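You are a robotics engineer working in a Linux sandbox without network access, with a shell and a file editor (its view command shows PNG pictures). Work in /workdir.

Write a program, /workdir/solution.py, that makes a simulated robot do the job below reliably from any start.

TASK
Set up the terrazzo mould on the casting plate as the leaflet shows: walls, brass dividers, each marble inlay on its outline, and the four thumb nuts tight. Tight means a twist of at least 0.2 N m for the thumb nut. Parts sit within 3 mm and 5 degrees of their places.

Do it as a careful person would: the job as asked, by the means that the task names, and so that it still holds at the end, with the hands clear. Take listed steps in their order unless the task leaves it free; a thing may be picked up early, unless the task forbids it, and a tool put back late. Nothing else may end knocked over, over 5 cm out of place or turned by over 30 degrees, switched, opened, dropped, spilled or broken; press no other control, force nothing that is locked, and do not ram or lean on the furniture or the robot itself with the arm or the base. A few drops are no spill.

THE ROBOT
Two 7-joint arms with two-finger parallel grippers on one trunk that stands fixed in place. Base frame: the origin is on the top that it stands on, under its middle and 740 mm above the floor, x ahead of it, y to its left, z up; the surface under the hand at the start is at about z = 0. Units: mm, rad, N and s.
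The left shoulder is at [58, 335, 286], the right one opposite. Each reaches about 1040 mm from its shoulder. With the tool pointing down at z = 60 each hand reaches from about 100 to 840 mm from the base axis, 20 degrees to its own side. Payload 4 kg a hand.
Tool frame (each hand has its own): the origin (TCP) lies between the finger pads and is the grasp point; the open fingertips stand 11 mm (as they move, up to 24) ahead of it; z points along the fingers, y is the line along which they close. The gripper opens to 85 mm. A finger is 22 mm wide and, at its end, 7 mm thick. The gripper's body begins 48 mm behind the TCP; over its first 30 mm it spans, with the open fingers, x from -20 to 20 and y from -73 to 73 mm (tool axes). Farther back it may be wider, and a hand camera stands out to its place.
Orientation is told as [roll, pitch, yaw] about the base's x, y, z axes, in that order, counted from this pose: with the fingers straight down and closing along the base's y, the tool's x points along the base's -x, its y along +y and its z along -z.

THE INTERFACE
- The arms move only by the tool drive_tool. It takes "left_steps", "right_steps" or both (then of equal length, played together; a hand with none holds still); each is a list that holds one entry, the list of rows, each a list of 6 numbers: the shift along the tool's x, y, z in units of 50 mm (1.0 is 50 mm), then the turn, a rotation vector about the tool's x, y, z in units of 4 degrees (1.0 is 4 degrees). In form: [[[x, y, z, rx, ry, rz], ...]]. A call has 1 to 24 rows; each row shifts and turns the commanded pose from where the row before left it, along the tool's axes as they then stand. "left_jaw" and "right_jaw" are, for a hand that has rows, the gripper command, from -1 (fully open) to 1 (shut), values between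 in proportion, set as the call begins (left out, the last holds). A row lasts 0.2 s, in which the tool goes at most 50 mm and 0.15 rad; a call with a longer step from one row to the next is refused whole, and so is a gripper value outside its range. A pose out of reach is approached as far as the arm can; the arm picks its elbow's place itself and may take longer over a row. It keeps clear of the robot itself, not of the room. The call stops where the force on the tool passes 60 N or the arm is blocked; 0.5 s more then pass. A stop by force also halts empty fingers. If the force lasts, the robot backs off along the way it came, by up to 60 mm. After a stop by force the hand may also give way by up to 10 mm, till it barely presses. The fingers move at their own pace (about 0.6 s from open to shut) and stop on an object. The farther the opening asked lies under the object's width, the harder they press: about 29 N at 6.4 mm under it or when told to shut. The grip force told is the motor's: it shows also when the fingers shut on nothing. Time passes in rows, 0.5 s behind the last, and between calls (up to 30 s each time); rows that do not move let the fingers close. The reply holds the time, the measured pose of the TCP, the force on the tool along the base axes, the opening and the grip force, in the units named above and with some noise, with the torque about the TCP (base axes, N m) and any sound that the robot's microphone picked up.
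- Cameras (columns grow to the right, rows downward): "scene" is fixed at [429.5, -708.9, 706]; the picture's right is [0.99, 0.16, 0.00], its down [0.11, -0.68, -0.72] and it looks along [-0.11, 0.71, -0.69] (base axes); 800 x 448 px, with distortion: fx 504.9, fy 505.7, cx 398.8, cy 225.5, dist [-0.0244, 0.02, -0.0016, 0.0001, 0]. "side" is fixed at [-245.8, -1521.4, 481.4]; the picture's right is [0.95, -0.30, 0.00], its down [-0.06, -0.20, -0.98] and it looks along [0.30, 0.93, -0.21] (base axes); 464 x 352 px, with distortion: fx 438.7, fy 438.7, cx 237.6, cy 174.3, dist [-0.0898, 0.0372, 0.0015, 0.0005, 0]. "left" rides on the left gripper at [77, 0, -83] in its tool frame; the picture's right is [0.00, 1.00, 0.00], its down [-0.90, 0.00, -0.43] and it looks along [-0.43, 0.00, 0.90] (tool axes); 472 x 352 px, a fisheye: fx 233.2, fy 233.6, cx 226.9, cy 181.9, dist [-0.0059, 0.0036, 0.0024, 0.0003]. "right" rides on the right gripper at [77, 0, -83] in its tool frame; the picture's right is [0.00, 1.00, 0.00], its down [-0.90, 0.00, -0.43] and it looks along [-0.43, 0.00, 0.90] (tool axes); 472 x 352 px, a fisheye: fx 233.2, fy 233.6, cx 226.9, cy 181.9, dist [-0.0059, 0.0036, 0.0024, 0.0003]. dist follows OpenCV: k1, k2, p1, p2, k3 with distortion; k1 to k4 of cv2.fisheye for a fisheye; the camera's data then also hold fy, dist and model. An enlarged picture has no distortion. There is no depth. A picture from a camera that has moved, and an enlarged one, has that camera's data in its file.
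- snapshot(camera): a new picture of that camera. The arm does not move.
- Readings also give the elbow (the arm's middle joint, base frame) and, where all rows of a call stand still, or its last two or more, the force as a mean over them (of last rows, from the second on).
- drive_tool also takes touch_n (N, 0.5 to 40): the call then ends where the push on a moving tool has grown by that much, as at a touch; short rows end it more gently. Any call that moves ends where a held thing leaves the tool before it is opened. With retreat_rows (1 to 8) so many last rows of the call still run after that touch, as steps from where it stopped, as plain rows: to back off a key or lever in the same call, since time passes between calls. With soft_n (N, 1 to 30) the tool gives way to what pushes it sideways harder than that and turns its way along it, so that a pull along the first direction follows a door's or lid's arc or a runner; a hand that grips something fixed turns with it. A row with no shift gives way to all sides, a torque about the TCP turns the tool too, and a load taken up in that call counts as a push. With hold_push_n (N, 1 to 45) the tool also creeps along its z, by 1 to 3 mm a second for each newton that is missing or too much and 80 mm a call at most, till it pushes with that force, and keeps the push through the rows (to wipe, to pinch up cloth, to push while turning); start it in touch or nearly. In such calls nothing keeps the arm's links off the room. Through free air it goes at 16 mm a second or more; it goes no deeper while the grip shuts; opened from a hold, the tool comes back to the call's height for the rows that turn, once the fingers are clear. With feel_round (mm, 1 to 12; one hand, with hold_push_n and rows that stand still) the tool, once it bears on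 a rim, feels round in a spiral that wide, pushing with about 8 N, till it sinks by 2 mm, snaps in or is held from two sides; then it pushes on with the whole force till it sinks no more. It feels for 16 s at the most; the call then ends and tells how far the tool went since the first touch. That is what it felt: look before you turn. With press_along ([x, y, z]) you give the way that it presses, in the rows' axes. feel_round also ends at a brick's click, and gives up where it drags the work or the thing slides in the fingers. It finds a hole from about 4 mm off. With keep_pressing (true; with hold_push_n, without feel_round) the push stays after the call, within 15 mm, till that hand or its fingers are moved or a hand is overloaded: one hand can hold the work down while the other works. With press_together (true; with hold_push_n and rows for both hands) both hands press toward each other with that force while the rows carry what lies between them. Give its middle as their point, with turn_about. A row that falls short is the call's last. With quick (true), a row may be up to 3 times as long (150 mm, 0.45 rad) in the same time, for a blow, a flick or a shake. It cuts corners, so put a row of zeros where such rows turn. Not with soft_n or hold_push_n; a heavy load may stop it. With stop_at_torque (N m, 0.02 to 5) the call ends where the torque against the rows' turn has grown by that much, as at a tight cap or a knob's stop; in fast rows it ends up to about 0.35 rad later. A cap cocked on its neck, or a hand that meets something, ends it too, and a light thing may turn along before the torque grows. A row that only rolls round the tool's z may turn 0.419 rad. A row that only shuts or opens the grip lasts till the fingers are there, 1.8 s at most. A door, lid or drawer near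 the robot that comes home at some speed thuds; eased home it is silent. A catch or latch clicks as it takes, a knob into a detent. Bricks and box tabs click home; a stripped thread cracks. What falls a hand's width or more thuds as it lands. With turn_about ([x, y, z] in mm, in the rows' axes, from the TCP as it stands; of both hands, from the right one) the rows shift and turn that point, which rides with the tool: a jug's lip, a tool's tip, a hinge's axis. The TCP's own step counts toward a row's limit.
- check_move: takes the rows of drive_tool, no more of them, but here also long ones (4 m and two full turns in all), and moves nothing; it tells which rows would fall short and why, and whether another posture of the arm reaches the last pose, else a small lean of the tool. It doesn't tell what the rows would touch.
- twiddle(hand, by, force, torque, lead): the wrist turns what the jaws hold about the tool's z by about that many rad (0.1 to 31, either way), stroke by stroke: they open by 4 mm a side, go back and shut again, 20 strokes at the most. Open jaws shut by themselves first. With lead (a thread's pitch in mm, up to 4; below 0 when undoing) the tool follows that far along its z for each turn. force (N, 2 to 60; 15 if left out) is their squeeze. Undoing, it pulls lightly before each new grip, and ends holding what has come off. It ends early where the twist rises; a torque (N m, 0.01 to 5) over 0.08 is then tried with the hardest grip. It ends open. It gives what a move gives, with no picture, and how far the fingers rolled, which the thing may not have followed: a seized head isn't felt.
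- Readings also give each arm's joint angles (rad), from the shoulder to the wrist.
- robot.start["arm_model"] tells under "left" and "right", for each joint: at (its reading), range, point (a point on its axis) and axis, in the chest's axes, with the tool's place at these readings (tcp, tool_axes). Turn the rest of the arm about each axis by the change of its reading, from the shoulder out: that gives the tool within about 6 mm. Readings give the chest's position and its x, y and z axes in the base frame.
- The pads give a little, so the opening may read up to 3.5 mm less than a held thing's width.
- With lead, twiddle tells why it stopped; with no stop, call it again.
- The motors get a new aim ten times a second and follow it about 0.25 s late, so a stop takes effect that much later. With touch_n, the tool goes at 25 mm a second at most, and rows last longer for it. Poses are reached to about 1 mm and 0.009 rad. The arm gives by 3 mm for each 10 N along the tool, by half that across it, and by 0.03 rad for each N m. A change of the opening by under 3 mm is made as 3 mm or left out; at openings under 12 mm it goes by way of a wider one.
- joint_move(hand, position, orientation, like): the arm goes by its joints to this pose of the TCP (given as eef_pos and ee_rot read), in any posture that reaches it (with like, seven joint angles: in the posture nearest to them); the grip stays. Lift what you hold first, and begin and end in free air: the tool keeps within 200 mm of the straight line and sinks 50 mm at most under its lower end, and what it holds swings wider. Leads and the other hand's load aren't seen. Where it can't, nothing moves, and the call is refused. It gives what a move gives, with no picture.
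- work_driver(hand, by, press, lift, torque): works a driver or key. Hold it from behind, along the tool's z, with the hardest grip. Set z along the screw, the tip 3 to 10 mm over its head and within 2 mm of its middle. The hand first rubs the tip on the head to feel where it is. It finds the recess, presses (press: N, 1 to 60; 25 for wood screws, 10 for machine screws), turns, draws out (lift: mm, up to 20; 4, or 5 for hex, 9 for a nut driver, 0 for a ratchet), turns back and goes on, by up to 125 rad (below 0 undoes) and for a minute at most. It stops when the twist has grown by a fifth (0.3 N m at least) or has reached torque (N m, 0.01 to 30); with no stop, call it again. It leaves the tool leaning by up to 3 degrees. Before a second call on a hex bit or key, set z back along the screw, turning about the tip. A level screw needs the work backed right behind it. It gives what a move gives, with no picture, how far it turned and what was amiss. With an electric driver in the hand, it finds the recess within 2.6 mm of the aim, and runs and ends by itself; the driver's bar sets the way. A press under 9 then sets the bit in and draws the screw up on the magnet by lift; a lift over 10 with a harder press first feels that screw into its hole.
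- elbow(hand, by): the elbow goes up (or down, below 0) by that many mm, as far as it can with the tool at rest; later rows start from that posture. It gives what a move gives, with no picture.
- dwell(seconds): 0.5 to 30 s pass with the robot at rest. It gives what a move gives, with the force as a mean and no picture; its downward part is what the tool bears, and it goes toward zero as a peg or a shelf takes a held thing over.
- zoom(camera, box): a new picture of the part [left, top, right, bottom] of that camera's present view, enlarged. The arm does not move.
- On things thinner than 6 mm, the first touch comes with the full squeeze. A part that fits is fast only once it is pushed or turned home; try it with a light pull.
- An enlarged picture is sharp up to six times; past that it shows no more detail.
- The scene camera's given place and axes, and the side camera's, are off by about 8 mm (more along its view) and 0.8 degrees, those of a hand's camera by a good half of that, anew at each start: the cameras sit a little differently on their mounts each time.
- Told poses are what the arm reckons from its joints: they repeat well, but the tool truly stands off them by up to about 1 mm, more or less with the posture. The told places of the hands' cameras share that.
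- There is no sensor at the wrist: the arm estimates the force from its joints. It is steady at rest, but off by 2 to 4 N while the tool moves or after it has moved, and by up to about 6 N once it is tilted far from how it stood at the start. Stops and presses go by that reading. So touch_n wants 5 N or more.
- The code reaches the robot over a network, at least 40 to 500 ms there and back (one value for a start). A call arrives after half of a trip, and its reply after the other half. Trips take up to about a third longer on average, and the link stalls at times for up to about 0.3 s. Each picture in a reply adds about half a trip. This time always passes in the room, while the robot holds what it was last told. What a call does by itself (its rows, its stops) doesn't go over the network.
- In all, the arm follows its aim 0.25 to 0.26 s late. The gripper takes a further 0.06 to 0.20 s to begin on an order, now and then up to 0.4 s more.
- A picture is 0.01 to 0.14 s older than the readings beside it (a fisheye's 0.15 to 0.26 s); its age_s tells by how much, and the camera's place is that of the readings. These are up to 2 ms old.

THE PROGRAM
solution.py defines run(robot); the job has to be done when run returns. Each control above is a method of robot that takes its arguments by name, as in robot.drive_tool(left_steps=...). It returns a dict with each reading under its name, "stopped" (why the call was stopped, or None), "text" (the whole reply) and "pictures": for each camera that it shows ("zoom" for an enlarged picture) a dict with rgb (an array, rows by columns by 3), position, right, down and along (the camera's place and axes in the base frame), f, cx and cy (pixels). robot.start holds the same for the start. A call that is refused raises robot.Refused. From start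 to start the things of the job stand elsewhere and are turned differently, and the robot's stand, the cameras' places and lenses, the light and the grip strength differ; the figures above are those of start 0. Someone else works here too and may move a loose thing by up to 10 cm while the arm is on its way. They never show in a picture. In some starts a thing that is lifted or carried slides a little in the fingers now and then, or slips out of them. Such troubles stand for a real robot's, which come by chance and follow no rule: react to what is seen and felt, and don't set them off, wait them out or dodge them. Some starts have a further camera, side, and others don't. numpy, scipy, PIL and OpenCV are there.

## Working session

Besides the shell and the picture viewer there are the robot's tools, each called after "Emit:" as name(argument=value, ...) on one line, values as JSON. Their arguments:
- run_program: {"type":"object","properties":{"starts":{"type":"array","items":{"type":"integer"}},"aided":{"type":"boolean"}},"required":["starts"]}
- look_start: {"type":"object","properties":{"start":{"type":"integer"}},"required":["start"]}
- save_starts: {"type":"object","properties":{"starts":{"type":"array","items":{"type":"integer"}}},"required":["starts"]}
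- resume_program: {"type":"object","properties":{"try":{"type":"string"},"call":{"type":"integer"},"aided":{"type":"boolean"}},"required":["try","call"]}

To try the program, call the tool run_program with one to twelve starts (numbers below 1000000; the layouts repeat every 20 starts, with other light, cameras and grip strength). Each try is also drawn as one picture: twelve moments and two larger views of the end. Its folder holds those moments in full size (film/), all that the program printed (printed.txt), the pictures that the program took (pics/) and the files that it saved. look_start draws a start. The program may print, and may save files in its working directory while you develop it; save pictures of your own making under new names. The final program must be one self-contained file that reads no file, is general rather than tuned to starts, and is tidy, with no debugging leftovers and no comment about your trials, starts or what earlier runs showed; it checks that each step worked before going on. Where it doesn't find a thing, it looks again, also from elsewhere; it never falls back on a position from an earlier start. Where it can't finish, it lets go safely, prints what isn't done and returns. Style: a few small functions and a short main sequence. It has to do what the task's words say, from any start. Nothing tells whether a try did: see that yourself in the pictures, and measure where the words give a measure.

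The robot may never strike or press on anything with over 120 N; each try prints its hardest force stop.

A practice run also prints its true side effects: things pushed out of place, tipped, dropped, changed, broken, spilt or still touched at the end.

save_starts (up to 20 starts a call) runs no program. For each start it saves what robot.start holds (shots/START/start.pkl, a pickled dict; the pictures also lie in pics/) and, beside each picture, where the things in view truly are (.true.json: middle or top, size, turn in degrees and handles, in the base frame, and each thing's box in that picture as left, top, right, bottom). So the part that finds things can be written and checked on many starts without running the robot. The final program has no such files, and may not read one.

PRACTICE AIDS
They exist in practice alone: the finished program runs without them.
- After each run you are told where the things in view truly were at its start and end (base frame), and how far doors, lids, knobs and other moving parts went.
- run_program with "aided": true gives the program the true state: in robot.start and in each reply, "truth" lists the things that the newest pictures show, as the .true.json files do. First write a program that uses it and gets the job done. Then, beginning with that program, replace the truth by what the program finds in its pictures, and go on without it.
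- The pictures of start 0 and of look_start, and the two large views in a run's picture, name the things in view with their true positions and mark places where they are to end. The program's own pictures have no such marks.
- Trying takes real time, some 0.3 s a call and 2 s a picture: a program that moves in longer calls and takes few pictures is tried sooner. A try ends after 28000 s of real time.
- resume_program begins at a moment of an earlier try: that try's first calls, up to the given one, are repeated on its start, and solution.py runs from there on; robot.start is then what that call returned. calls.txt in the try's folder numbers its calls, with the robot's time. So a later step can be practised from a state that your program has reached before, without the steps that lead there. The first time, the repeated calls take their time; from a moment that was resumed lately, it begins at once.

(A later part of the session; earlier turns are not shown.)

```bash
cd /workdir && ls && wc -l src/* && cat mk.sh && ls runs 2>/dev/null | tail -5; cat exp_tail.py; cat resume_tail.py
```

```text
ba.py
base.py
cal.pkl
cams_011_0.pkl
cams_011_2.pkl
collect_tail.py
ctx.sh
dev_tail.py
e1.py
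e2.py
e3.py
e4.py
e5.py
e6.py
e7.py
ed.py
ev.sh
exp_tail.py
inject_tail.py
mk.sh
mv.py
off.py
old
ov.py
pics
recal.pkl
rep.sh
resume_tail.py
runs
shots
sl.py
solution.py
sq.sh
src
start0
t1.py
t10.py
t11.py
t12.py
t13.py
t14.py
t15.py
t16.py
t17.py
t18.py
t19.py
t2.py
t20.py
t21.py
t22.py
t23.py
t24.py
t25.py
t26.py
t27.py
t28.py
t3.py
t30.py
t31.py
t32.py
t33.py
t34.py
t35.py
t36.py
t37.py
t38.py
t39.py
t4.py
t40.py
t41.py
t5.py
t50.py
t51.py
t52.py
t53.py
t54.py
t6.py
t60.py
t61.py
t62.py
t63.py
t64.py
t65.py
t66.py
t67.py
t68.py
t69.py
t7.py
t70.py
t71.py
t72.py
t73.py
t74.py
t75.py
t76.py
t77.py
t78.py
t79.py
t8.py
t80.py
t81.py
t9.py
topple_tail.py
u.py
v
x0.pkl
y0.pkl
   82 src/1_geometry.py
  328 src/2_things.py
  162 src/3_vision.py
  244 src/4_finding.py
  206 src/5_arm.py
  230 src/6_planning.py
  217 src/7_bench.py
  346 src/8_job.py
 1815 total
#!/bin/bash
# mk.sh [final | extra tail files]
cd /workdir
if [ "$1" = final ]; then cat src/*.py > solution.py; else cat src/*.py dev_tail.py "$@" > solution.py; fi
python -c "import ast;ast.parse(open('solution.py').read())"
024_start63
024_start64
024_start68
026_start56
027_start59
def _main(robot):
    b = _resume(robot, '024_59', 143); arm = b.arms[0]
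    r = arm.call('drive_tool', left_steps=[[[0.0] * 6] * 2], hold_push_n=7, feel_round=2.5)
    _log({k: v for k, v in r.items() if not k.startswith(('right', 'chest')) and k not in ('pictures', 'text')})
    arm.view([100, 20, 360, 280])
    arm.drive([arm.pose] * 10, hold_push_n=7)
    arm.view([100, 20, 360, 280])
def _resume(robot, tag, n):
    import glob
    d = '/workdir/runs/' + tag.replace('_', '_start'); st0 = _pickle.load(open('/workdir/shots/%s/start.pkl' % tag.split('_')[1], 'rb'))
    robot.start = {**st0, **robot.start, 'pictures': st0['pictures'], 'arm_model': st0['arm_model']}
    b = Bench(robot); sts = []
    with open(d + '/states.pkl', 'rb') as f:
        with contextlib.suppress(EOFError):
            while True: sts.append(_pickle.load(f))
    _restore(b, [s for s in sts if s['n'] <= n][-1]); _S['n'] = n
    return b
```

```bash
cd /workdir && cat src/8_job.py
```

```text
# ---------------------------------------------------------------- taking a part

TOUCH = 7.0                      # N; the least push that the arm tells from its own noise
PLAIN = 0.6                      # the least score of a small part that hasn't turned in the fingers
FAINT = 0.32                     # the least score of a part that is partly hidden by the fingers or the mould


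def surroundings(kind, pose, margin):
    return apply(pose, grid(*np.outer(kind.half + (margin, margin, 0), (-1, 1))) + (0, 0, kind.half[2]))


def tried_enough(plan, setbacks):
    """Whether this very grasp has failed, or three others with the wrist in the same place."""
    steps = [between(old.grasp @ frame(z=-WRIST), plan.grasp @ frame(z=-WRIST)) for old in setbacks if old.arm is plan.arm]
    return sum(3 if norm(step[3:]) < 0.1 and norm(step[:3]) < 3 else norm(step[:3]) < 30 for step in steps) >= 3


def choose(bench, things, target):
    """The best plan to take one of the things that an arm has a clear way to, and that way."""
    plans = [plans_for(bench.arms, thing, target, bench.solids(but=thing)) for thing in things]
    for plan in heapq.merge(*plans, key=lambda plan: plan.cost):
        if not tried_enough(plan, bench.setbacks):
            bench.make_way(plan.arm)
            route = plan.arm.route(plan.hover, bench.solids())
            if route and plan.arm.reaches(route + [plan.grasp]):
                return plan, route
            bench.setbacks.append(plan)
    bench.setbacks.clear()
    bench.doubt(things[0])
    raise Trouble(f"the fingers can't get at the {things[0].kind.name}", drag_clear(bench, things[0], target))


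def drag_clear(bench, thing, target):
    """Presses the shut fingertips on the thing and draws it to where it has more room; gives it as it should then lie."""
    with contextlib.suppress(Trouble):
        arm, press, shift = best_drag(bench.arms, thing, target, bench.solids())
        bench.make_way(arm)
        arm.open_to(0)
        arm.travel(raised(press, 30), bench.solids() + thing.solids)
        arm.settle(raised(press, 8))
        if arm.line(raised(press, -10), step=1.5, touch_n=TOUCH):
            thing = Thing(thing.kind, frame(*shift) @ thing.pose)
            arm.line(frame(*shift) @ arm.pose, step=2 + norm(shift) / 50, hold_push_n=TOUCH + 1)
        arm.line(raised(arm.pose, 40), step=6)
    return thing


@contextlib.contextmanager
def trying(bench, plan):
    """Notes the plan as a setback if it fails."""
    try:
        yield
    except Trouble:
        bench.setbacks.append(plan)
        raise


def approach(bench, things, target):
    """Brings a hand over one of the things, has a close look at it and gives the plan to take it."""
    things, looked = [thing for thing in things if thing.kind.righted or bench.on_plate(thing)] or things, None
    for _ in range(3):
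        plan, route = choose(bench, things, target)
        arm, thing = plan.arm, plan.thing
        if looked is arm and norm(between(arm.pose, plan.hover) / [20, 20, 20, 0.3, 0.3, 0.6]) < 1:
            break
        with trying(bench, plan):
            arm.open_to(max(plan.opening, 50))
            arm.follow(route)
            arm.move(plan.hover)
        bench.review([arm.view_of(surroundings(thing.kind, thing.pose, 22))])
        if thing not in bench.loose:
            raise Trouble(f"the {thing.kind.name} isn't where it was", thing)
        things, looked = [thing], arm
    return plan


def last_look(bench, plan, shut):
    """Corrects the plan by what the hand sees from close by, before or after the fingers shut."""
    kind, solids = plan.thing.kind, bench.solids(but=plan.thing)
    views = [plan.arm.view_of(surroundings(kind, plan.pose, 8))]
    slack = [1.5, 1.5, 0, 0, 0, 0.015] if shut else [2.5, 2.5, 0, 0, 0, 0.01 + 0.7 / kind.half[0]]
    seen = fit(views, kind.gripped, plan.pose, slack, solids)
    least = FAINT if shut else SURE if kind.small else max(FAINT, score_elsewhere(views, seen, solids) - 0.12)
    if seen.score < least:
        bench.doubt(plan.thing)
        raise Trouble(f"the {kind.name} isn't where it was", plan.thing)
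    plan.pose = plan.thing.pose = seen.pose


def reach_for(plan):
    """Lowers the open fingers round the thing; round a thin one, till they touch what it lies on."""
    arm, kind = plan.arm, plan.thing.kind
    arm.line(plan.grasp, step=3, touch_n=1.6 * TOUCH)
    if norm(between(arm.pose, plan.grasp)[:3]) > 3:
        raise Trouble(f"the fingers don't get round the {kind.name}")
    if kind.height < 6:
        arm.line(raised(plan.grasp, -5), step=0.5, touch_n=0.75 * TOUCH)
    else:
        arm.settle(plan.grasp)


def close_on(bench, plan):
    arm, kind = plan.arm, plan.thing.kind
    arm.open_to(0)
    try:
        if not max(1, width_of(kind) - 5) < arm.gap < width_of(kind) + 2:
            bench.doubt(plan.thing)
            raise Trouble(f"the fingers missed the {kind.name}", plan.thing)
        centred = arm.pose @ inverse(plan.grip)
        plan.pose = centred @ motion(between(centred, plan.pose) * [1, 0, 1, 0, 1, 0])
        last_look(bench, plan, shut=True)
    except Trouble:
        arm.open_to(plan.opening)
        raise
    bench.loose.remove(plan.thing)
    arm.load = Thing(kind, inverse(arm.pose) @ plan.pose)


def pick(bench, plan):
    arm, kind = plan.arm, plan.thing.kind
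    tips = apply(plan.grip, [0, 0, tip_reach(plan.opening)])[2]
    back = frame(*plan.way * (38 - tips) / plan.way[2])
    with trying(bench, plan):
        arm.open_to(plan.opening)
        arm.move(back @ plan.grasp)
        last_look(bench, plan, shut=False)
        arm.settle(back @ plan.grasp)
        reach_for(plan)
        close_on(bench, plan)
        arm.move(back @ arm.pose, step=8)


# ---------------------------------------------------------------- setting a part down

def let_go(arm, gap):
    arm.load = None
    arm.open_to(max(gap, arm.gap))
    start = arm.pose
    arm.drive([raised(start, height) for height in (3, 6, 10, 15, 20, 30, 45, 55, 55)])


def hand_over(bench, giver):
    """Passes a long part that lay flat to the other hand, which takes it by its faces."""
    taker, load = giver.mate, righted(giver.load)
    options = [(giver.route(give, bench.solids(), 150), take) for give, take in meetings(giver, load)[:6]]
    route, take = next((option for option in options if option[0] and giver.reaches(option[0])), (None, None))
    giver.follow(route)
    giver.settle(route[-1])
    taker.open_to(width_of(load.kind) + 24)
    taker.travel(take @ frame(z=-70), bench.solids(), 150)
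    giver.open_to(0)
    taker.move(take, step=8)
    taker.settle(take)
    taker.open_to(0)
    taker.load, giver.load = Thing(load.kind, inverse(taker.pose) @ giver.pose @ load.pose), None
    giver.open_to(giver.gap + 20)
    giver.move(giver.pose @ frame(z=-70), step=15)
    bench.park(giver)


def stand_up(bench, arm):
    """Readies a fallen load to be set down upright, if its grip allows; gives the arm that then holds it."""
    kind = arm.load.kind
    if kind.righted and not kind.small:
        hand_over(bench, arm)
        return arm.mate
    if kind.righted and rights(kind, inverse(arm.load.pose) @ frame(z=-0.8)):
        arm.load = righted(arm.load)
    return arm


def set_down(bench, arm, target):
    """Stands the load on a free spot, from which it can be taken to the target."""
    kind, spot = arm.load.kind, free_spot(arm, target, bench.solids())
    end = arm.holding(spot)
    arm.travel(raised(end, 40), bench.solids())
    arm.move(raised(end, 20))
    arm.line(raised(end, -8), step=2, touch_n=TOUCH)
    bench.loose.append(Thing(kind, spot))
    let_go(arm, release_gap(kind) + 10)


# ---------------------------------------------------------------- setting a part in the mould

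def held_as_seen(arm, views, solids, pushed):
    """The load as the views have it. It may have slid down or swung between the pads, the more so once pushed."""
    kind, pose = arm.load.kind, arm.held.pose
    pivot = frame(*(inverse(arm.load.pose) @ frame(z=tip_reach(arm.gap) - 6))[:3, 3] * [1, 0, 1])
    model, swing, thing = kind.gripped.moved(inverse(pivot)), 0.13 * (abs(pivot[0, 3]) > 10), None
    ways = [(0, [0], [0.05, 1, 0.5, 0, 0, 0.012]), (0.1, [0, -5, -10, 5], [0.05, 1, 3, 0, swing, 0.012])]
    for margin, rises, slack in ways if kind.small else ways + [(0.08 if pushed else 0.2, [0, -5], [3, 1.5, 3, 0, 0.13, 0.015])]:
        seen = best(fit(views, model, raised(pose @ pivot, rise), slack, solids) for rise in rises)
        if thing is None or seen.score > thing.score + margin:
            thing = Thing(kind, seen.pose @ inverse(pivot), seen.score)
    return thing


def sight(bench, arm, target, pushed=False):
    """Notes how the load lies in the hand; gives the pose of its target as the same picture has it."""
    kind = arm.load.kind
    views = [arm.view_of(np.vstack([apply(arm.held.pose, kind.top * [1.25, 1, 1]), apply(target, grid([-45, 45], [-45, 45], [0]))]))]
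    thing = held_as_seen(arm, views, bench.solids(), pushed)
    if thing.score < (PLAIN if kind.small and len(bench.setbacks) < 2 else FAINT):
        raise Trouble(f"the {kind.name} isn't seen upright in the hand")
    arm.load.pose = inverse(arm.pose) @ thing.pose
    return bench.sight_place(views, target, thing.solids)


def entry_height(kind):
    """How far over its place a thing first meets the mould."""
    return {SIDE_WALL: STUD, NUT: STUD - SIDE_WALL.height}.get(kind, SIDE_WALL.height)


def height_over(arm, target):
    """How far the higher end of the load is over its place."""
    return apply(inverse(target) @ arm.held.pose, np.outer((-1, 1), [arm.load.kind.half[0], 0, 0]))[:, 2].max()


def set_in(bench, arm, target):
    """Aims the load by sight and lowers it till it rests in its place, or a nut on its thread."""
    kind, entry = arm.load.kind, entry_height(arm.load.kind)
    home = entry - 3 if kind is NUT else 2 + kind.half[0] / 100
    arm.travel(arm.holding(raised(target, entry + 21)), bench.solids())
    for nudge in ((0, 0), (-1, 0), (0, 0), (-0.5, -1), (-0.5, 1), (1, 0)):
        arm.move(arm.holding(raised(target, entry + 21)), step=10)
        seen = sight(bench, arm, target)
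        arm.move(arm.holding(raised(seen, entry + 4)))
        seen = sight(bench, arm, target) @ frame(*nudge)
        arm.settle(arm.holding(raised(seen, entry + 4)))
        blocked = arm.line(arm.holding(raised(seen, entry - 9)), step=1.5, touch_n=TOUCH)
        if not blocked and kind is not NUT:
            arm.settle(arm.holding(raised(seen, entry - 9)))
            arm.line(arm.holding(raised(seen, -5)), step=2, touch_n=TOUCH)
        if height_over(arm, seen) > home:
            sight(bench, arm, target, pushed=True)
        if height_over(arm, seen) <= home:
            return
        arm.move(arm.holding(raised(seen, height_over(arm, seen))), step=2)    # levelled first, or it may bind
        arm.move(arm.holding(raised(seen, entry + 8)), step=4)
    raise Trouble(f"the {kind.name} doesn't go in")


def tighten(arm):
    """Runs the nut down its stud till it takes twice the twist that counts as tight."""
    nut, arm.load = arm.held, None
    for _ in range(6):
        stopped = arm.call("twiddle", hand=arm.name, by=31, force=15, torque=0.4, lead=1.25)["stopped"]
        if "torque" in (stopped or ""):
            return
    raise Trouble("the thumb nut doesn't get tight", nut)


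def inspect(bench, arm, kind, target):
    """Enters the part as placed if the hand that set it sees it in its place."""
    views = [arm.view_of(surroundings(kind, target, 35))]
    place = bench.sight_place(views, target, Thing(kind, target).solids)
    if seen_off(views, Thing(kind, place), bench.solids(), FAINT) > (2.0 if kind in INLAYS else 2.8):
        raise Trouble(f"the {kind.name} isn't seen in its place", Thing(kind, target))
    bench.placed.append(Thing(kind, target))
    bench.setbacks.clear()


# ---------------------------------------------------------------- the job

def bring(bench, kind, target):
    """Takes a part of the kind to the target, or to a spot from which that is easier; or first finds one."""
    things = [thing for thing in bench.loose if thing.kind.part is kind]
    if not things:
        return look_for(bench, kind)
    plan = approach(bench, things, target)
    pick(bench, plan)
    arm, end = stand_up(bench, plan.arm), plan.target
    if arm is not plan.arm:
        _, end = best_target(arm, kind, inverse(arm.load.pose), target, bench.solids())
    if end is None or arm.load.kind is not kind:
        return set_down(bench, arm, target)
    with trying(bench, plan):
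        set_in(bench, arm, end)
    if kind is NUT:
        tighten(arm)
    let_go(arm, release_gap(kind))
    inspect(bench, arm, kind, end)


def free_hands(bench):
    """Raises the hands off the bench and sets down what they hold."""
    for arm in bench.arms:
        if arm.pose[2, 3] < 110:
            arm.line(raised(arm.pose, 115 - arm.pose[2, 3]), step=6)
        if arm.load:
            bench.park(arm.mate)
            set_down(bench, arm, bench.plate @ bench.vacant(PLACES)[0][1])


def recover(bench, trouble):
    """Frees the hands, then looks for the part that is lost, or at the place where the hand met trouble."""
    busy = max(bench.arms, key=lambda arm: norm(between(arm.pose, arm.rest)[:3]))
    point, bench.lost = busy.pose[:3, 3], trouble.lost or bench.lost
    free_hands(bench)
    if trouble.lost:
        look_for(bench, trouble.lost.kind.part)
    else:
        look_closer(bench, point, 290 if len(bench.setbacks) % 3 == 2 else 170)


def build(bench, places):
    """Fills the places in their order, whatever goes wrong on the way, till a look from three sides finds all filled."""
    trouble = None
    for _ in range(20 + 3 * len(bench.vacant(places))):
        try:
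            if trouble:
                recover(bench, trouble)
            trouble = None
            for kind, place in bench.vacant(places)[:1]:
                bring(bench, kind, bench.plate @ place)
            if not bench.vacant(places):
                look_closer(bench, bench.plate[:3, 3], 170)
            if not bench.vacant(places):
                return
        except Trouble as caught:
            trouble = caught
        if bench.vain_searches > 2:
            break
    raise trouble or Trouble("the parts don't get into their places")


def withdraw(bench):
    with contextlib.suppress(Trouble):
        free_hands(bench)
    for arm in bench.arms:
        with contextlib.suppress(Trouble):
            bench.park(arm)


def run(robot):
    bench = Bench(robot)
    try:
        look_round(bench)
        for places in itertools.accumulate(STEPS):
            build(bench, places)
    except Trouble as trouble:
        left = ", ".join(kind.name for kind, _ in bench.vacant(PLACES))
        print(f"Not done, as {trouble}. Still to be set: {left}.")
    withdraw(bench)
```

```bash
cd /workdir && cat src/5_arm.py; cat dev_tail.py
```

```text
# ---------------------------------------------------------------- the arms

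WRIST = 310.0                    # from the TCP back to the wrist's centre
HIGH = 320.0                     # a height of the TCP that clears all on the bench
CARRY = 42.0                     # a load's height that clears a loose part wherever it stands
ROW = np.array([50.0] * 3 + [np.radians(4)] * 3)


@functools.cache
def hand_points(gap):
    return np.vstack([solid.skin(4 if solid.pose[2, 3] > -20 else 14) for solid in hand_solids(gap)])


def rows_along(poses):
    return [[float(value) for value in between(a, b) / ROW] for a, b in zip(poses, poses[1:])]


class Arm:
    """One arm. Its long moves are planned in polar terms round its own foot."""

    def __init__(self, robot, name, readings):
        self.robot, self.name, self.readings = robot, name, readings
        self.load = None         # the thing that it holds, with its pose in the tool frame
        self.mate = None         # the other arm
        model = robot.start["arm_model"][name]
        self.shoulder = np.r_[model["point"][0][:2], 0] + robot.start["chest position"]
        self.swing_sense = np.sign(model["axis"][0][2])
        self.roll_sense = np.sign(np.dot(model["axis"][6], model["tool_axes"][2]))
        self.side = np.sign(self.shoulder[1])
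        self.column = post(50, 0, 340, *self.shoulder[:2])
        self.lens = robot.start["pictures"][name]
        self.camera = Camera(inverse(self.pose) @ told_pose(self.lens))
        self.rest = frame(110, self.side * 630, HIGH, self.side * PI / 2) @ DOWN

    def reading(self, what):
        return self.readings[f"{self.name}_{what}"]

    @property
    def pose(self):
        pose = frame(*self.reading("eef_pos"))
        pose[:3, :3] = Rotation.from_euler("xyz", self.reading("ee_rot")).as_matrix() * [-1, 1, -1]
        return pose

    @property
    def gap(self):
        return float(np.clip(self.reading("finger_gap"), 0, 85))

    @property
    def held(self):
        return Thing(self.load.kind, self.pose @ self.load.pose)

    @property
    def solids(self):
        return [solid.moved(self.pose) for solid in hand_solids(self.gap)] + (self.held.solids if self.load else [])

    @property
    def wound(self):
        """Whether the upper arm has turned so far about itself that the first joint may run into its end."""
        return abs(self.reading("joint angles")[2]) > 1.2 and not self.load

    def ask(self, control, **arguments):
        try:
            return getattr(self.robot, control)(**arguments)
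        except self.robot.Refused as refusal:
            raise Trouble(f"{control} was refused: {refusal}") from refusal

    def call(self, control, **arguments):
        """Runs a control that moves the arm, and checks that the load is still there."""
        reply = self.ask(control, **arguments)
        self.readings.update(reply)
        if self.load and self.gap < self.load.kind.half[1]:
            lost, self.load = self.held, None
            raise Trouble(f"the {lost.kind.name} slipped out", lost)
        return reply

    def drive(self, poses, **options):
        """Goes through the poses; tells why it was stopped, if it was."""
        rows = rows_along([self.pose, *poses])
        for first in range(0, len(rows), 24):
            stopped = self.call("drive_tool", **{self.name + "_steps": [rows[first:first + 24]]}, **options)["stopped"]
            if stopped:
                return stopped
        return None

    def line(self, goal, step=30.0, **options):
        start, twist = self.pose, between(self.pose, goal)
        count = int(max(norm(twist[:3]) / step, norm(twist[3:]) / 0.1)) + 1
        return self.drive([start @ motion(twist * share) for share in np.linspace(0, 1, count + 1)[1:]] + [goal], **options)

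    def move(self, goal, step=30.0):
        """A straight move that has to get through."""
        self.expect(goal, self.line(goal, step))

    def expect(self, goal, stopped):
        if stopped or norm(between(self.pose, goal)[:3]) > 10:
            raise Trouble(stopped or "the arm fell short")

    def settle(self, goal):
        """Works off what is left of the error, down to the smallest step that the arm makes."""
        for _ in range(4):
            error = between(self.pose, goal)
            large = np.abs(error) > [0.5, 0.5, 0.8, 0.007, 0.007, 0.005]
            if not large.any():
                return
            self.move(self.pose @ motion(error * np.where(large, 0.8, 0.2)))

    def unwind(self):
        joints = self.reading("joint angles")
        like = [self.swing_sense * self.polar(self.pose)[1], 0, 0, joints[3], 0, *joints[5:]]
        self.call("joint_move", hand=self.name, position=self.reading("eef_pos"), orientation=self.reading("ee_rot"),
                  like=[float(angle) for angle in like])

    def holding(self, pose):
        """The tool's pose that brings the load to this pose."""
        return pose @ inverse(self.load.pose)

    def open_to(self, gap):
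        self.drive([self.pose], **{self.name + "_jaw": float(np.clip(1 - gap / 42.5, -1, 1))})

    def polar(self, pose):
        """The wrist's radius and bearing, the TCP's height, and the tool's spin and lean against that bearing."""
        wrist = (apply(pose, [0, 0, -WRIST]) - self.shoulder)[:2]
        bearing = np.arctan2(wrist[1], wrist[0])
        local = frame(yaw=-bearing) @ pose
        lean = unit(np.array([local[1, 2], -local[0, 2], 0])) * np.arccos(np.clip(-local[2, 2], -1, 1))
        return np.r_[norm(wrist), bearing, pose[2, 3], heading(motion(np.r_[0, 0, 0, -lean]) @ local), lean[:2]]

    def unpolar(self, values):
        radius, bearing, height, spin = values[:4]
        pose = frame(yaw=bearing) @ motion(np.r_[0, 0, 0, values[4:], 0]) @ frame(yaw=spin) @ DOWN
        pose[:3, 3] = *(apply(frame(*self.shoulder, bearing), [radius, 0, 0]) + WRIST * pose[:3, 2])[:2], height
        return pose

    def stretch(self, pose):
        return norm(apply(pose, [0, 0, -WRIST]) - self.shoulder)

    def strain(self, pose):
        """How awkward the pose is: 0 at ease, infinite out of reach."""
        stretch = self.stretch(pose)
        if not 262 < stretch < 715:
            return np.inf
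        radius, bearing, _, spin = np.abs(self.polar(pose)[:4])
        if radius < 200 or bearing > 2.6 or spin > 2.75:
            return np.inf
        return max(0, 300 - stretch, stretch - 620) / 40 + max(0, spin - 2.3) * 4 + stretch / 2000

    def route(self, goal, solids, lowest=0.0):
        """The lowest way to the goal on which the hand and its load keep clear of the solids."""
        start, end = self.polar(self.pose), self.polar(goal)
        roll = self.roll_sense * self.reading("joint angles")[6]
        start[3] = wrap(start[3] + roll) - roll
        body, solids = hand_points(self.gap)[::2], [*solids, *self.mate.solids]
        if self.load:
            skin = apply(self.load.pose, self.load.kind.skin)
            body = np.vstack([body, skin, skin + np.outer(np.abs(skin[:, 0]), [0, 0, 0.07])])
            lowest = max(lowest, start[2] + CARRY - apply(self.pose, skin)[:, 2].min())
        margin = min(12, *(clearance(apply(pose, body), solids) - 1.5 for pose in (self.pose, goal)))
        low = max(lowest, min(start[2], end[2]))
        for height in np.arange(low, max(low, HIGH) + 40, 25):
            for radius in (None, 400, 265):
                keys = np.array([start, start, start, end, end, end])
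                keys[1:5, 2] = np.maximum(keys[1:5, 2], height)
                keys[2:4, 0] = radius or keys[2:4, 0]
                poses = [pose for a, b in zip(keys, keys[1:]) for pose in self.sweep(a, b)]
                if all(250 < self.stretch(pose) < 728 for pose in poses):
                    if clearance(np.array([apply(pose, body) for pose in poses]), solids) > margin:
                        return poses[1::2] + [goal]
        return None

    def sweep(self, a, b):
        """Poses between two sets of polar values, two to a row, with a pause at the end."""
        change = np.abs(b - a)
        length = norm([change[0], change[1] * max(a[0], b[0]), change[2]]) + norm(change[4:]) * WRIST
        count = np.ceil(max(length / 38, (abs(b[1] + b[3] - a[1] - a[3]) + norm(change[4:])) / 0.13) - 1e-9)
        return [self.unpolar(a + (b - a) * min(1, k / (2 * count))) for k in range(1, 2 * int(count) + 3) if count]

    def reaches(self, poses):
        poses = poses[:-2][::len(poses) // 20 + 1] + poses[-2:]
        reply = self.ask("check_move", **{self.name + "_steps": [rows_along([self.pose, *poses])]})
        return "fall short" not in reply["text"]

    def follow(self, route):
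        if not route:
            raise Trouble("the arm has no clear way")
        self.expect(route[-1], self.drive(route))

    def travel(self, goal, solids, lowest=0.0):
        self.follow(self.route(goal, solids, lowest))

    def view(self, box):
        """An enlarged picture of a part of the hand camera's view."""
        box = np.clip(box, 0, self.lens["rgb"].shape[1::-1] * 2)
        picture = self.ask("zoom", camera=self.name, box=[int(side) for side in box])["pictures"]["zoom"]
        return View(picture, self.camera, self.pose, self.gap)

    def view_of(self, points):
        local = apply(inverse(self.pose @ self.camera.mount), points)
        angle = np.minimum(np.arctan2(norm(local[:, :2]), local[:, 2]), 0.8)
        pixels = unit(local[:, :2]) * angle[:, None] * self.lens["f"] + (self.lens["cx"], self.lens["cy"])
        pixels = np.clip(pixels, 20, np.array(self.lens["rgb"].shape[1::-1]) - 20)
        return self.view(np.r_[pixels.min(0) - 20, pixels.max(0) + 20])

    def wide_views(self):
        return [self.view(box) for box in ([50, 45, 240, 235], [214, 45, 404, 235])]


# ======== dev only
import sys as _sys, time as _time, pickle as _pickle, traceback as _tb
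np.set_printoptions(precision=2, suppress=True, linewidth=200)
_S = {'n': 0, 'pic': 0, 'bench': None, 'views': []}
def _pp(T): return np.r_[T[:3, 3], np.degrees(Rotation.from_matrix(T[:3, :3]).as_euler('xyz'))].round(1).tolist()
def _tw(a, b): t = between(a, b); return np.r_[t[:3], np.degrees(t[3:])].round(1).tolist()
def _log(*a): print(*a, file=_S['log'], flush=True)
class _Robot:
    def __init__(s, r): s.r = r; s.start = r.start; s.Refused = r.Refused
    def __getattr__(s, name):
        def f(**k):
            r = getattr(s.r, name)(**k); _S['n'] += 1
            hand = k.get('hand') or k.get('camera') or [x.split('_')[0] for x in k if x.endswith('_steps')][0]
            o = {a: (round(b, 2) if isinstance(b, float) else b) for a, b in k.items() if not a.endswith('_steps') and a not in ('hand', 'camera')}
            if name == 'check_move':
                if 'fall short' in r['text']: _log('     #%d check' % _S['n'], r['text'][:300])
            elif name == 'zoom': _S['pic'] += 1; _S['truth'] = r.get('truth'); _S['recent'] = (_S.get('recent', []) + [r.get('truth') or []])[-6:]
            else:
                rows = k.get(hand + '_steps', [[]])[0]
                _log('     #%d %s %s%d' % (_S['n'], hand[0], '' if name == 'drive_tool' else name, len(rows)), o or '', 't%.0f' % r['time'], r[hand + '_eef_pos'], 'F', r[hand + '_contact_force'], 'g', r[hand + '_finger_gap'], 'J', ' '.join('%.1f' % a for a in r[hand + '_joint angles']), ('LOWELBOW %s' % r[hand + '_elbow']) if r[hand + '_elbow'][2] < 260 else '', ('T', r[hand + '_torque'], r['text'].split('time')[0][:300]) if name == 'twiddle' else '',
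                     ('STOP ' + str(r['stopped']).replace('the force on the tool changed by as much as was asked', 'touch').split('; the commanded pose')[0][8:]) if r['stopped'] else '', {a: b for a, b in r.items() if not a.startswith(('left_', 'right_', 'chest')) and 'joints allow' not in a and 'stopped in' not in a and 'so far' not in a and a not in ('text', 'stopped', 'time', 'pictures', 'truth')} or '')
            return r
        return f
def _wrap(name, before=None, after=None, owner=None):
    f = getattr(owner, name) if owner else globals()[name]
    def g(*a, **k):
        if before: before(*a, **k)
        r = f(*a, **k)
        if after: after(r, *a, **k)
        return r
    setattr(owner, name, g) if owner else globals().__setitem__(name, g)
def _show(p):
    g = p.grip; tip = apply(g, [0, 0, tip_reach(width_of(p.thing.kind))])
    return '%s c%.1f off%.0f d%.0f p%.0f r%.0f o%.0f %s' % (p.arm.name, p.cost, tip[0], p.thing.kind.height - tip[2], np.degrees(np.arcsin(g[2, 0])), np.degrees(np.arcsin(g[2, 1])), p.opening, 'RELAY' if p.target is None else '')
def _saw(v, arm, box):
    v.number = _S['n']
    with open('views.pkl', 'ab') as f:
        _pickle.dump(dict(n=_S['n'], jpg=cv2.imencode('.png', v.raw)[1], f=v.focal, c=v.centre, truth=_S.get('truth'), hand=arm.name, tcp=arm.pose, gap=arm.gap), f)
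_vi = View.__init__
def _vinit(s, picture, *a): _vi(s, picture, *a); s.raw = picture['rgb']
View.__init__ = _vinit
def _true(t, wide=False):
    tr = sum(_S.get('recent', []), []) if wide else _S.get('truth') or []
    tr = tr.get('things', []) if isinstance(tr, dict) else tr
    c = apply(t.pose, [0, 0, t.kind.half[2]]); near = [x for x in tr if 'centre' in x and x['name'].split()[0] in t.kind.name]
    if not near: return ''
    x = min(near, key=lambda x: norm(c - x['centre'])); d = (x['centre'] - c) @ t.pose[:3, :3]
    return 'TRUE %s yaw %.0f tilt %s' % (d.round(1).tolist(), wrap(x.get('yaw', 0) - np.degrees(heading(t.pose)), 360 / (t.kind.symmetry or 360)), x.get('tilt'))
def _name(k): return k.name + ('/%d' % [norm((l.rest - k.rest).ravel()) < 1e-6 for l in lies_of(k.part)].index(True) if k.righted else '')
_K = {_name(k): k for k in PARTS + [PLATE, RACK, JAR, LEAFLET, BACK] + [l for p in PARTS for l in lies_of(p)]}
def _fitted(t, views, kind, guess, slack, solids=()):
    if _S['bench'].furniture and len(views) <= 3 and not _S.get('quiet'):
        _log('    fit', [v.number for v in views], _name(kind), '%.2f' % t.score, _pp(t.pose), 'd', _tw(guess, t.pose), _true(t))
        with open('fits.pkl', 'ab') as f: _pickle.dump(dict(views=[v.number for v in views], kind=_name(kind), guess=guess, slack=slack, pose=t.pose, score=t.score, solids=[(s.pose, s.half, s.corner) for s in solids]), f)
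def _state(b): return dict(n=_S['n'], plate=b.plate, cams={a.name: (a.camera.mount, a.camera.balance) for a in b.arms}, **{k: [(_name(t.kind), t.pose) for t in getattr(b, k)] for k in ('furniture', 'loose', 'placed')})
def _dump(b):
    with open('states.pkl', 'ab') as f: _pickle.dump(_state(b), f)
def _restore(b, st):
    K = _K; b.plate = st['plate']; _S['n'] = st['n']
    for a in b.arms: a.camera.mount, a.camera.balance = st['cams'][a.name]
    for k in ('furniture', 'loose', 'placed'): setattr(b, k, [Thing(K[n], p) for n, p in st[k]])
_wrap('__init__', after=lambda r, b, robot: _S.update(bench=b), owner=Bench)
_wrap('view', after=_saw, owner=Arm)
_wrap('fit', after=_fitted)
def _quiet(f):
    def g(*a, **k):
        q = _S.get('quiet'); _S['quiet'] = True; _S['seen'] = [v.number for v in a[1 if isinstance(a[0], Bench) else 0]]
        try: return f(*a, **k)
        finally: _S['quiet'] = q
    return g
def _hush(f):
    def g(*a, **k):
        q = _S.get('quiet'); _S['quiet'] = True
        try: r = f(*a, **k); _log('    elsewhere %.2f' % r); return r
        finally: _S['quiet'] = q
    return g
score_elsewhere = _hush(score_elsewhere)
Bench.find_level = _quiet(Bench.find_level); find_leaning = _quiet(find_leaning)
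def _brief(t): return (_name(t.kind), round(float(t.score), 2), np.round(_pp(t.pose)).astype(int).tolist(), _true(t, True))
def _stock1(r, b, found):
    new = [t for t in b.loose + b.placed if t not in _S['before']]
    _log('  found', found[0].kind.name if found else '', _S['seen'], [_brief(t) for t in new], 'next', [_brief(t)[:3] for t in sorted(found, key=lambda t: -t.score) if t not in new][:2] if b.lost else '')
_wrap('enter', lambda b, found: _S.update(before=b.loose + b.placed), _stock1, owner=Bench)
_wrap('best_drag', after=lambda r, a, t, *s: _log('  DRAG', _brief(t), r[2]))
_wrap('unwind', lambda a: _log('  UNWIND'), owner=Arm)
_wrap('find_furniture', lambda *a: _S.update(quiet=True), lambda r, *a: (_S.update(quiet=False), _log('  furniture', [(t.kind.name, round(float(t.score), 2), _pp(t.pose)[:2]) for t in r])))
def _held1(t, arm, views, solids, *a):
    _S.update(quiet=False); _log('    held', views[0].number, t.kind.name, '%.2f' % t.score, _pp(t.pose), 'd', _tw(arm.held.pose, t.pose), _true(t))
    with open('fits.pkl', 'ab') as f: _pickle.dump(dict(views=[views[0].number], kind=t.kind.name, guess=arm.held.pose, slack=[0.05, 1, 1], pose=t.pose, score=t.score, solids=[(s.pose, s.half, s.corner) for s in solids]), f)
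_wrap('held_as_seen', lambda *a: _S.update(quiet=True), _held1)
def _looking(b, kind):
    near = b.lost
    _log(' LOOK_FOR', kind.name, near and _pp(near.pose)[:3]); _dump(b); _S['looks'] = _S.get('looks', 0) + 1
    if _S.get('failed'): raise KeyboardInterrupt
def _lookfail(f):
    def g(*a):
        try: return f(*a)
        except Trouble: _S['failed'] = True; raise
    return g
look_for = _lookfail(look_for)
_wrap('look_for', _looking)
_wrap('look_closer', lambda b, p, h: (_dump(b), _log('  look_closer', np.round(p), h)))
def _check1(r, b, views):
    _S['quiet'] = False; gone = [t for t in _S['was'] if t not in b.placed]
    _log('  checked', [v.number for v in views], ' '.join(_S['offs']))
    if gone: _log('  !! STRUCK', [_brief(t) for t in gone])
_wrap('check', lambda b, v: _S.update(quiet=True, was=list(b.placed), offs=[]), _check1, owner=Bench)
_wrap('seen_off', after=lambda r, v, t, *a: _S.get('offs', []).append('%s %.2f %.1f;' % (t.kind.name[:2], _S['score'], r)))
_wrap('fit', after=lambda t, *a: _S.update(score=t.score))
_wrap('doubt', lambda b, t: _log('  DOUBT', _brief(t)), owner=Bench)
_ti = Trouble.__init__
def _tinit(s, what, lost=None): _ti(s, what, lost); _log('  !!', what[:150], 'call', _S['n'])
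Trouble.__init__ = _tinit
_wrap('choose', after=lambda r, *a: _log('  plan', _name(r[0].thing.kind), _show(r[0]), _pp(r[0].pose)))
_wrap('bring', lambda b, kind, place, *a: (_dump(b), _log('PUT', kind.name, _pp(inverse(b.plate) @ place)[:2], 'call', _S['n'], 'real %.0f' % (_time.time() - _S['t0']))))
for _n in ('pick', 'set_in', 'set_down', 'approach', 'tighten', 'inspect', 'free_hands', 'hand_over', 'withdraw'): _wrap(_n, lambda *a, _n=_n, **k: _log('  ' + _n))
_wrap('settle', after=lambda r, arm, goal: _log('    settled', _tw(arm.pose, goal)), owner=Arm)
_run = run
def run(robot):
    _S['log'] = open('log.txt', 'w'); _S['t0'] = _time.time()
    try: globals().get('_main', _run)(_Robot(robot))
    except (Trouble, KeyboardInterrupt) as t: _log('GAVE UP', t)
    except Exception: _log(_tb.format_exc()); print(_tb.format_exc()[-120:])
    _dump(_S['bench']); _log('END real %.0f cpu %.0f calls %d pics %d' % (_time.time() - _S['t0'], _time.process_time(), _S['n'], _S['pic']))
```

```bash
cd /workdir && cat src/7_bench.py; cat runs/027_start59/log.txt | cut -c1-600
```

```text
# ---------------------------------------------------------------- keeping track of the bench

class Bench:
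    """The arms, and what is known of the things round them."""

    def __init__(self, robot):
        readings = dict(robot.start)
        self.arms = left, right = [Arm(robot, name, readings) for name in ("left", "right")]
        left.mate, right.mate = right, left
        self.plate = None
        self.furniture, self.loose, self.placed = [], [], []
        self.doubted = []        # things seen from afar that a close look didn't bear out
        self.setbacks = []       # plans that didn't work for the part now in turn
        self.lost = None         # the part that went missing last, as it lay before
        self.vain_searches = 0

    @property
    def things(self):
        return self.furniture + self.loose + self.placed

    def solids(self, but=None):
        return [TABLE, *TRUNK, *(arm.column for arm in self.arms), *solids_of(thing for thing in self.things if thing is not but)]

    def missing(self, kind):
        return kind.count - sum(thing.kind.part is kind for thing in self.loose + self.placed)

    def vacant(self, places):
        return [(kind, place) for kind, place in places
                if not any(thing.kind is kind and norm(between(self.plate @ place, thing.pose)[:3]) < 5 for thing in self.placed)]

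    def on_plate(self, thing):
        return clearance(apply(thing.pose, thing.kind.skin) * [1, 1, 0], Thing(PLATE, self.plate).solids) < 0.5

    def park(self, arm):
        if norm(between(arm.pose, arm.rest)[:3]) > 15:
            arm.travel(arm.rest, self.solids(), lowest=150 if self.furniture else HIGH)
        if arm.wound:
            arm.unwind()

    def make_way(self, arm):
        self.park(arm.mate)
        if arm.wound:
            self.park(arm)

    def visit(self, arm, pose):
        self.make_way(arm)
        arm.travel(pose, self.solids(), lowest=0 if self.furniture else HIGH)

    def belief(self, thing):
        """A found thing's score, less what speaks against it. A fallen wall's top is told by how it pointed before."""
        doubts = sum(old.kind is thing.kind and norm(between(old.pose, thing.pose)[:3]) < 8 for old in self.doubted)
        if thing.kind.righted in WALLS and self.lost and self.lost.kind.part is thing.kind.part:
            doubts += thing.lengthwise @ self.lost.lengthwise < 0
        return thing.score - 0.1 * doubts

    def enter(self, found):
        """Notes the likeliest of the things found, as far as such parts are missing. A nut isn't placed by its looks."""
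        for thing in sorted(found, key=self.belief, reverse=True):
            if self.belief(thing) > SURE and self.missing(thing.kind.part) > 0 and room_along(thing, solids_of(self.loose + self.placed)) > 4:
                homes = [self.plate @ place @ spin for kind, place in self.vacant(PLACES) if kind is thing.kind is not NUT for spin in kind.turns]
                homes = [Thing(thing.kind, home) for home in homes if sits_at(thing, home)]
                self.placed += homes[:1]
                self.loose += [] if homes else [thing]

    def find_level(self, views, part, any_way):
        """The ways in which the part may stand, or with any_way also lie, on the bench, the rack or the plate."""
        stands = [(kind, floor) for kind in [part] + lies_of(part) for floor in (0, PLATE_TOP)] if any_way else [(part, 0)]
        stands += [(part, RACK.height)] * (part in DIVIDERS)
        return [thing for kind, floor in stands for thing in find(views, kind, floor, self.solids())]

    def doubt(self, thing):
        self.loose.remove(thing)
        self.doubted.append(thing)

    def review(self, views):
        """Corrects the loose things that these views show, and forgets those that are gone."""
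        for thing in list(self.loose):
            solids = self.solids(but=thing)
            if share_in_view(views, thing, solids) > 0.5:
                kind = thing.kind
                ways = [frame()] if kind.righted in WALLS else spins_of(kind, PI)
                along = 1 if self.on_plate(thing) and not kind.small else 8      # the mould's edges may pass for its ends
                seen = best(examine(views, kind, thing.pose @ way, [along, 8, 0, 0, 0, 8 / kind.half[0]], solids, 0.65) for way in ways)
                if seen.score < SURE * 0.8:
                    self.doubt(thing)
                else:
                    thing.pose = seen.pose
                    thing.kind = lie_of_wall(views, thing, solids) if kind.righted in WALLS else kind

    def mould(self):
        """The plate with its walls and dividers, as one thing to look for."""
        parts = [Thing(thing.kind, inverse(self.plate) @ thing.pose) for thing in self.placed]
        edges = [moved_edges(part.pose, part.kind.edges) for part in parts if not part.kind.small]
        return Kind("mould", "white", PLATE.outline, 0, 2, 1, np.vstack([PLATE.edges, *edges]), core=solids_of(parts))

    def sight_place(self, views, target, solids):
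        """The pose of a place on the plate as these views have it."""
        seen = fit(views, self.mould(), self.plate, [3, 3, 0, 0, 0, 0.012], solids)
        if seen.score < 0.3:
            raise Trouble("the plate isn't seen")
        return seen.pose @ inverse(self.plate) @ target

    def check(self, views):
        """Strikes off the walls, dividers and inlays that views from several sides don't show in their places."""
        shown = [thing for thing in self.placed if thing.kind is not NUT
                 and sum(share_in_view([view], thing, self.solids(but=thing)) for view in views) > 1.2]
        with contextlib.suppress(Trouble):
            shift = self.sight_place(views, frame(), ())
            for thing in shown:
                if seen_off(views, Thing(thing.kind, shift @ thing.pose), self.solids(but=thing), SURE) > 2.5:
                    self.placed.remove(thing)


def station(arm, x, y, spin):
    return frame(x, arm.side * y, HIGH, arm.side * spin) @ DOWN


def survey(bench, spin):
    views = []
    for arm in bench.arms:
        for x, y in ((380, 480), (340, 240), (400, 0)):
            bench.visit(arm, station(arm, x, y, spin))
            views += arm.wide_views()
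    return views


def learn_camera(bench, arm, plate):
    """Calibrates the hand's camera on the plate's outlines; gives the plate's pose."""
    bearing, views = arm.polar(plate @ DOWN)[1], []
    marks = apply(plate, grid([-110, 110], [-50, 50], [0]))
    for spin, height, ahead in ((2.3, 200, -60), (1.5, 120, -20), (0.8, 200, 20), (-0.8, 200, 20), (-1.5, 120, -20), (-2.3, 200, -60)):
        pose = frame(*plate[:2, 3], height, bearing + spin) @ frame(ahead) @ DOWN
        pose = arm.unpolar(np.minimum(arm.polar(pose), [620, *[np.inf] * 5]))
        bench.park(arm.mate)
        arm.travel(pose, bench.solids(), lowest=0 if views else HIGH)
        arm.move(pose)
        views.append(arm.view_of(marks))
    return calibrate(arm.camera, views, plate)


def find_bearings(bench, views):
    """Finds the plate, learns the cameras on it and notes the furniture."""
    guess = find_plate(views)
    poses = [learn_camera(bench, arm, guess) for arm in bench.arms[::-1]]
    bench.plate = poses[0] @ motion(between(*poses) / 2)
    bench.furniture = [Thing(PLATE, bench.plate)]
    bench.furniture += find_furniture(views, bench.plate, bench.solids())


def look_round(bench):
    """Looks the bench over and notes where things stand; from other sides too, as long as one is missing."""
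    views = []
    for spin in (PI / 2, 0.4, -0.8):
        with contextlib.suppress(Trouble):
            views += survey(bench, spin)
            if not bench.furniture:
                find_bearings(bench, views)
            for part in filter(bench.missing, PARTS):
                bench.enter(bench.find_level(views, part, any_way=False))
        if not any(map(bench.missing, PARTS)):
            return
    if not bench.furniture:
        raise Trouble("the casting plate isn't found")


def lookout(bench, point, height, spin):
    """The handiest arm and pose from which to look down on the point, if there is any."""
    stops = [(arm, frame(*point[:2], height + rise, spin + swing) @ frame(-back) @ DOWN, abs(back) + rise + 30 * abs(swing))
             for arm in bench.arms for back, rise, swing in grid((0, 50, -50, 100), (0, 70), (0, 0.6, -0.6))]
    stops = [(cost + norm(between(arm.pose, pose)[:3]) / 4, arm, pose) for arm, pose, cost in stops
             if arm.strain(pose) < 2 and clearance(apply(pose, hand_points(85)), bench.solids()) > 20]
    return [stop[1:] for stop in heapq.nsmallest(1, stops, key=lambda stop: stop[0])]


def look_from(bench, arm, pose):
    with contextlib.suppress(Trouble):
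        bench.visit(arm, pose)
    arm.open_to(85)
    return arm.wide_views()


def look_closer(bench, point, height):
    """Looks at the point from three sides, which shows the parts near it however they lie."""
    views = [view for spin in (-2.1, 0, 2.1) for stop in lookout(bench, point, height, spin) for view in look_from(bench, *stop)]
    if views:
        bench.check(views)
        bench.review(views)
        for part in filter(bench.missing, PARTS):
            alike = solids_of(thing for thing in bench.things if thing.kind.colour == part.colour)
            bench.enter(bench.find_level(views, part, any_way=True) + find_leaning(views, part, bench.solids(), alike))


def look_over(bench, arm, spin):
    """Looks for the missing parts on the arm's half of the bench."""
    stops = [station(arm, x, y, spin) for x, y in ((330, 110), (560, 330), (330, 560), (480, 60))]
    views = [view for stop in stops if arm.strain(stop) < np.inf for view in look_from(bench, arm, stop)]
    for part in filter(bench.missing, PARTS):
        bench.enter(bench.find_level(views, part, any_way=True))


def look_for(bench, part):
    """Looks from one place after another, first where it was lost, till a missing part of the kind is found."""
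    low, wanted = 140 + part.half[0] / 2, bench.missing(part)
    points = [apply(thing.pose, [x, 0, 0]) for thing in bench.furniture for x in {PLATE: (-70, 70), RACK: (0,)}.get(thing.kind, ())]
    looks = [(look_over, arm, spin) for spin in (0.3, -1.2, 2.2) for arm in bench.arms]
    looks[2:2] = [(look_closer, point, low) for point in points]
    if bench.lost and bench.lost.kind.part is part:
        looks[:0] = [(look_closer, bench.lost.pose[:3, 3], height) for height in (low, 290)]
    for look, *where in looks:
        look(bench, *where)
        if bench.missing(part) < max(1, wanted):
            return
    bench.doubted.clear()
    bench.vain_searches += 1
    raise Trouble(f"a {part.name} isn't found")
     #144 l 2 {'hold_push_n': 7, 'feel_round': 2.5} t299 [404.7, -49.4, 60.1] F [0.5, 0.1, -2.3] g 24.1 J 0.3 1.0 -0.9 1.6 0.9 1.0 0.1   STOP in row 2 (left hand): it sank and bears again, or is held from two sides {'the left tool went since the first touch': [-1.7, 0.5, -20.6]}
{'stopped': 'stopped in row 2 (left hand): it sank and bears again, or is held from two sides; the commanded pose is now the measured one', 'time': 299.1, 'left_eef_pos': [404.7, -49.4, 60.1], 'left_ee_rot': [-0.012, 0.002, 1.573], 'left_contact_force': [0.5, 0.1, -2.3], 'left_mean force': [-0.1, 1.04, 3.58], 'left_torque': [-0.08, 0.09, 0.07], 'left_finger_gap': 24.1, 'left_gripper_force': 29.6, 'left_joint angles': [0.346, 0.963, -0.89, 1.585, 0.862, 1.016, 0.065], 'left_elbow': [384.8, 221.2, 530.0], "left joints allow a turn about the tool's z of": [3.142, -4.538], 'the left tool went sinc
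     #146 l 10 {'hold_push_n': 7} t302 [404.9, -49.3, 57.7] F [-1.4, 2.6, 4.9] g 24.1 J 0.3 1.0 -0.9 1.6 0.9 1.0 0.1    
END real 17 cpu 1 calls 147 pics 2
```

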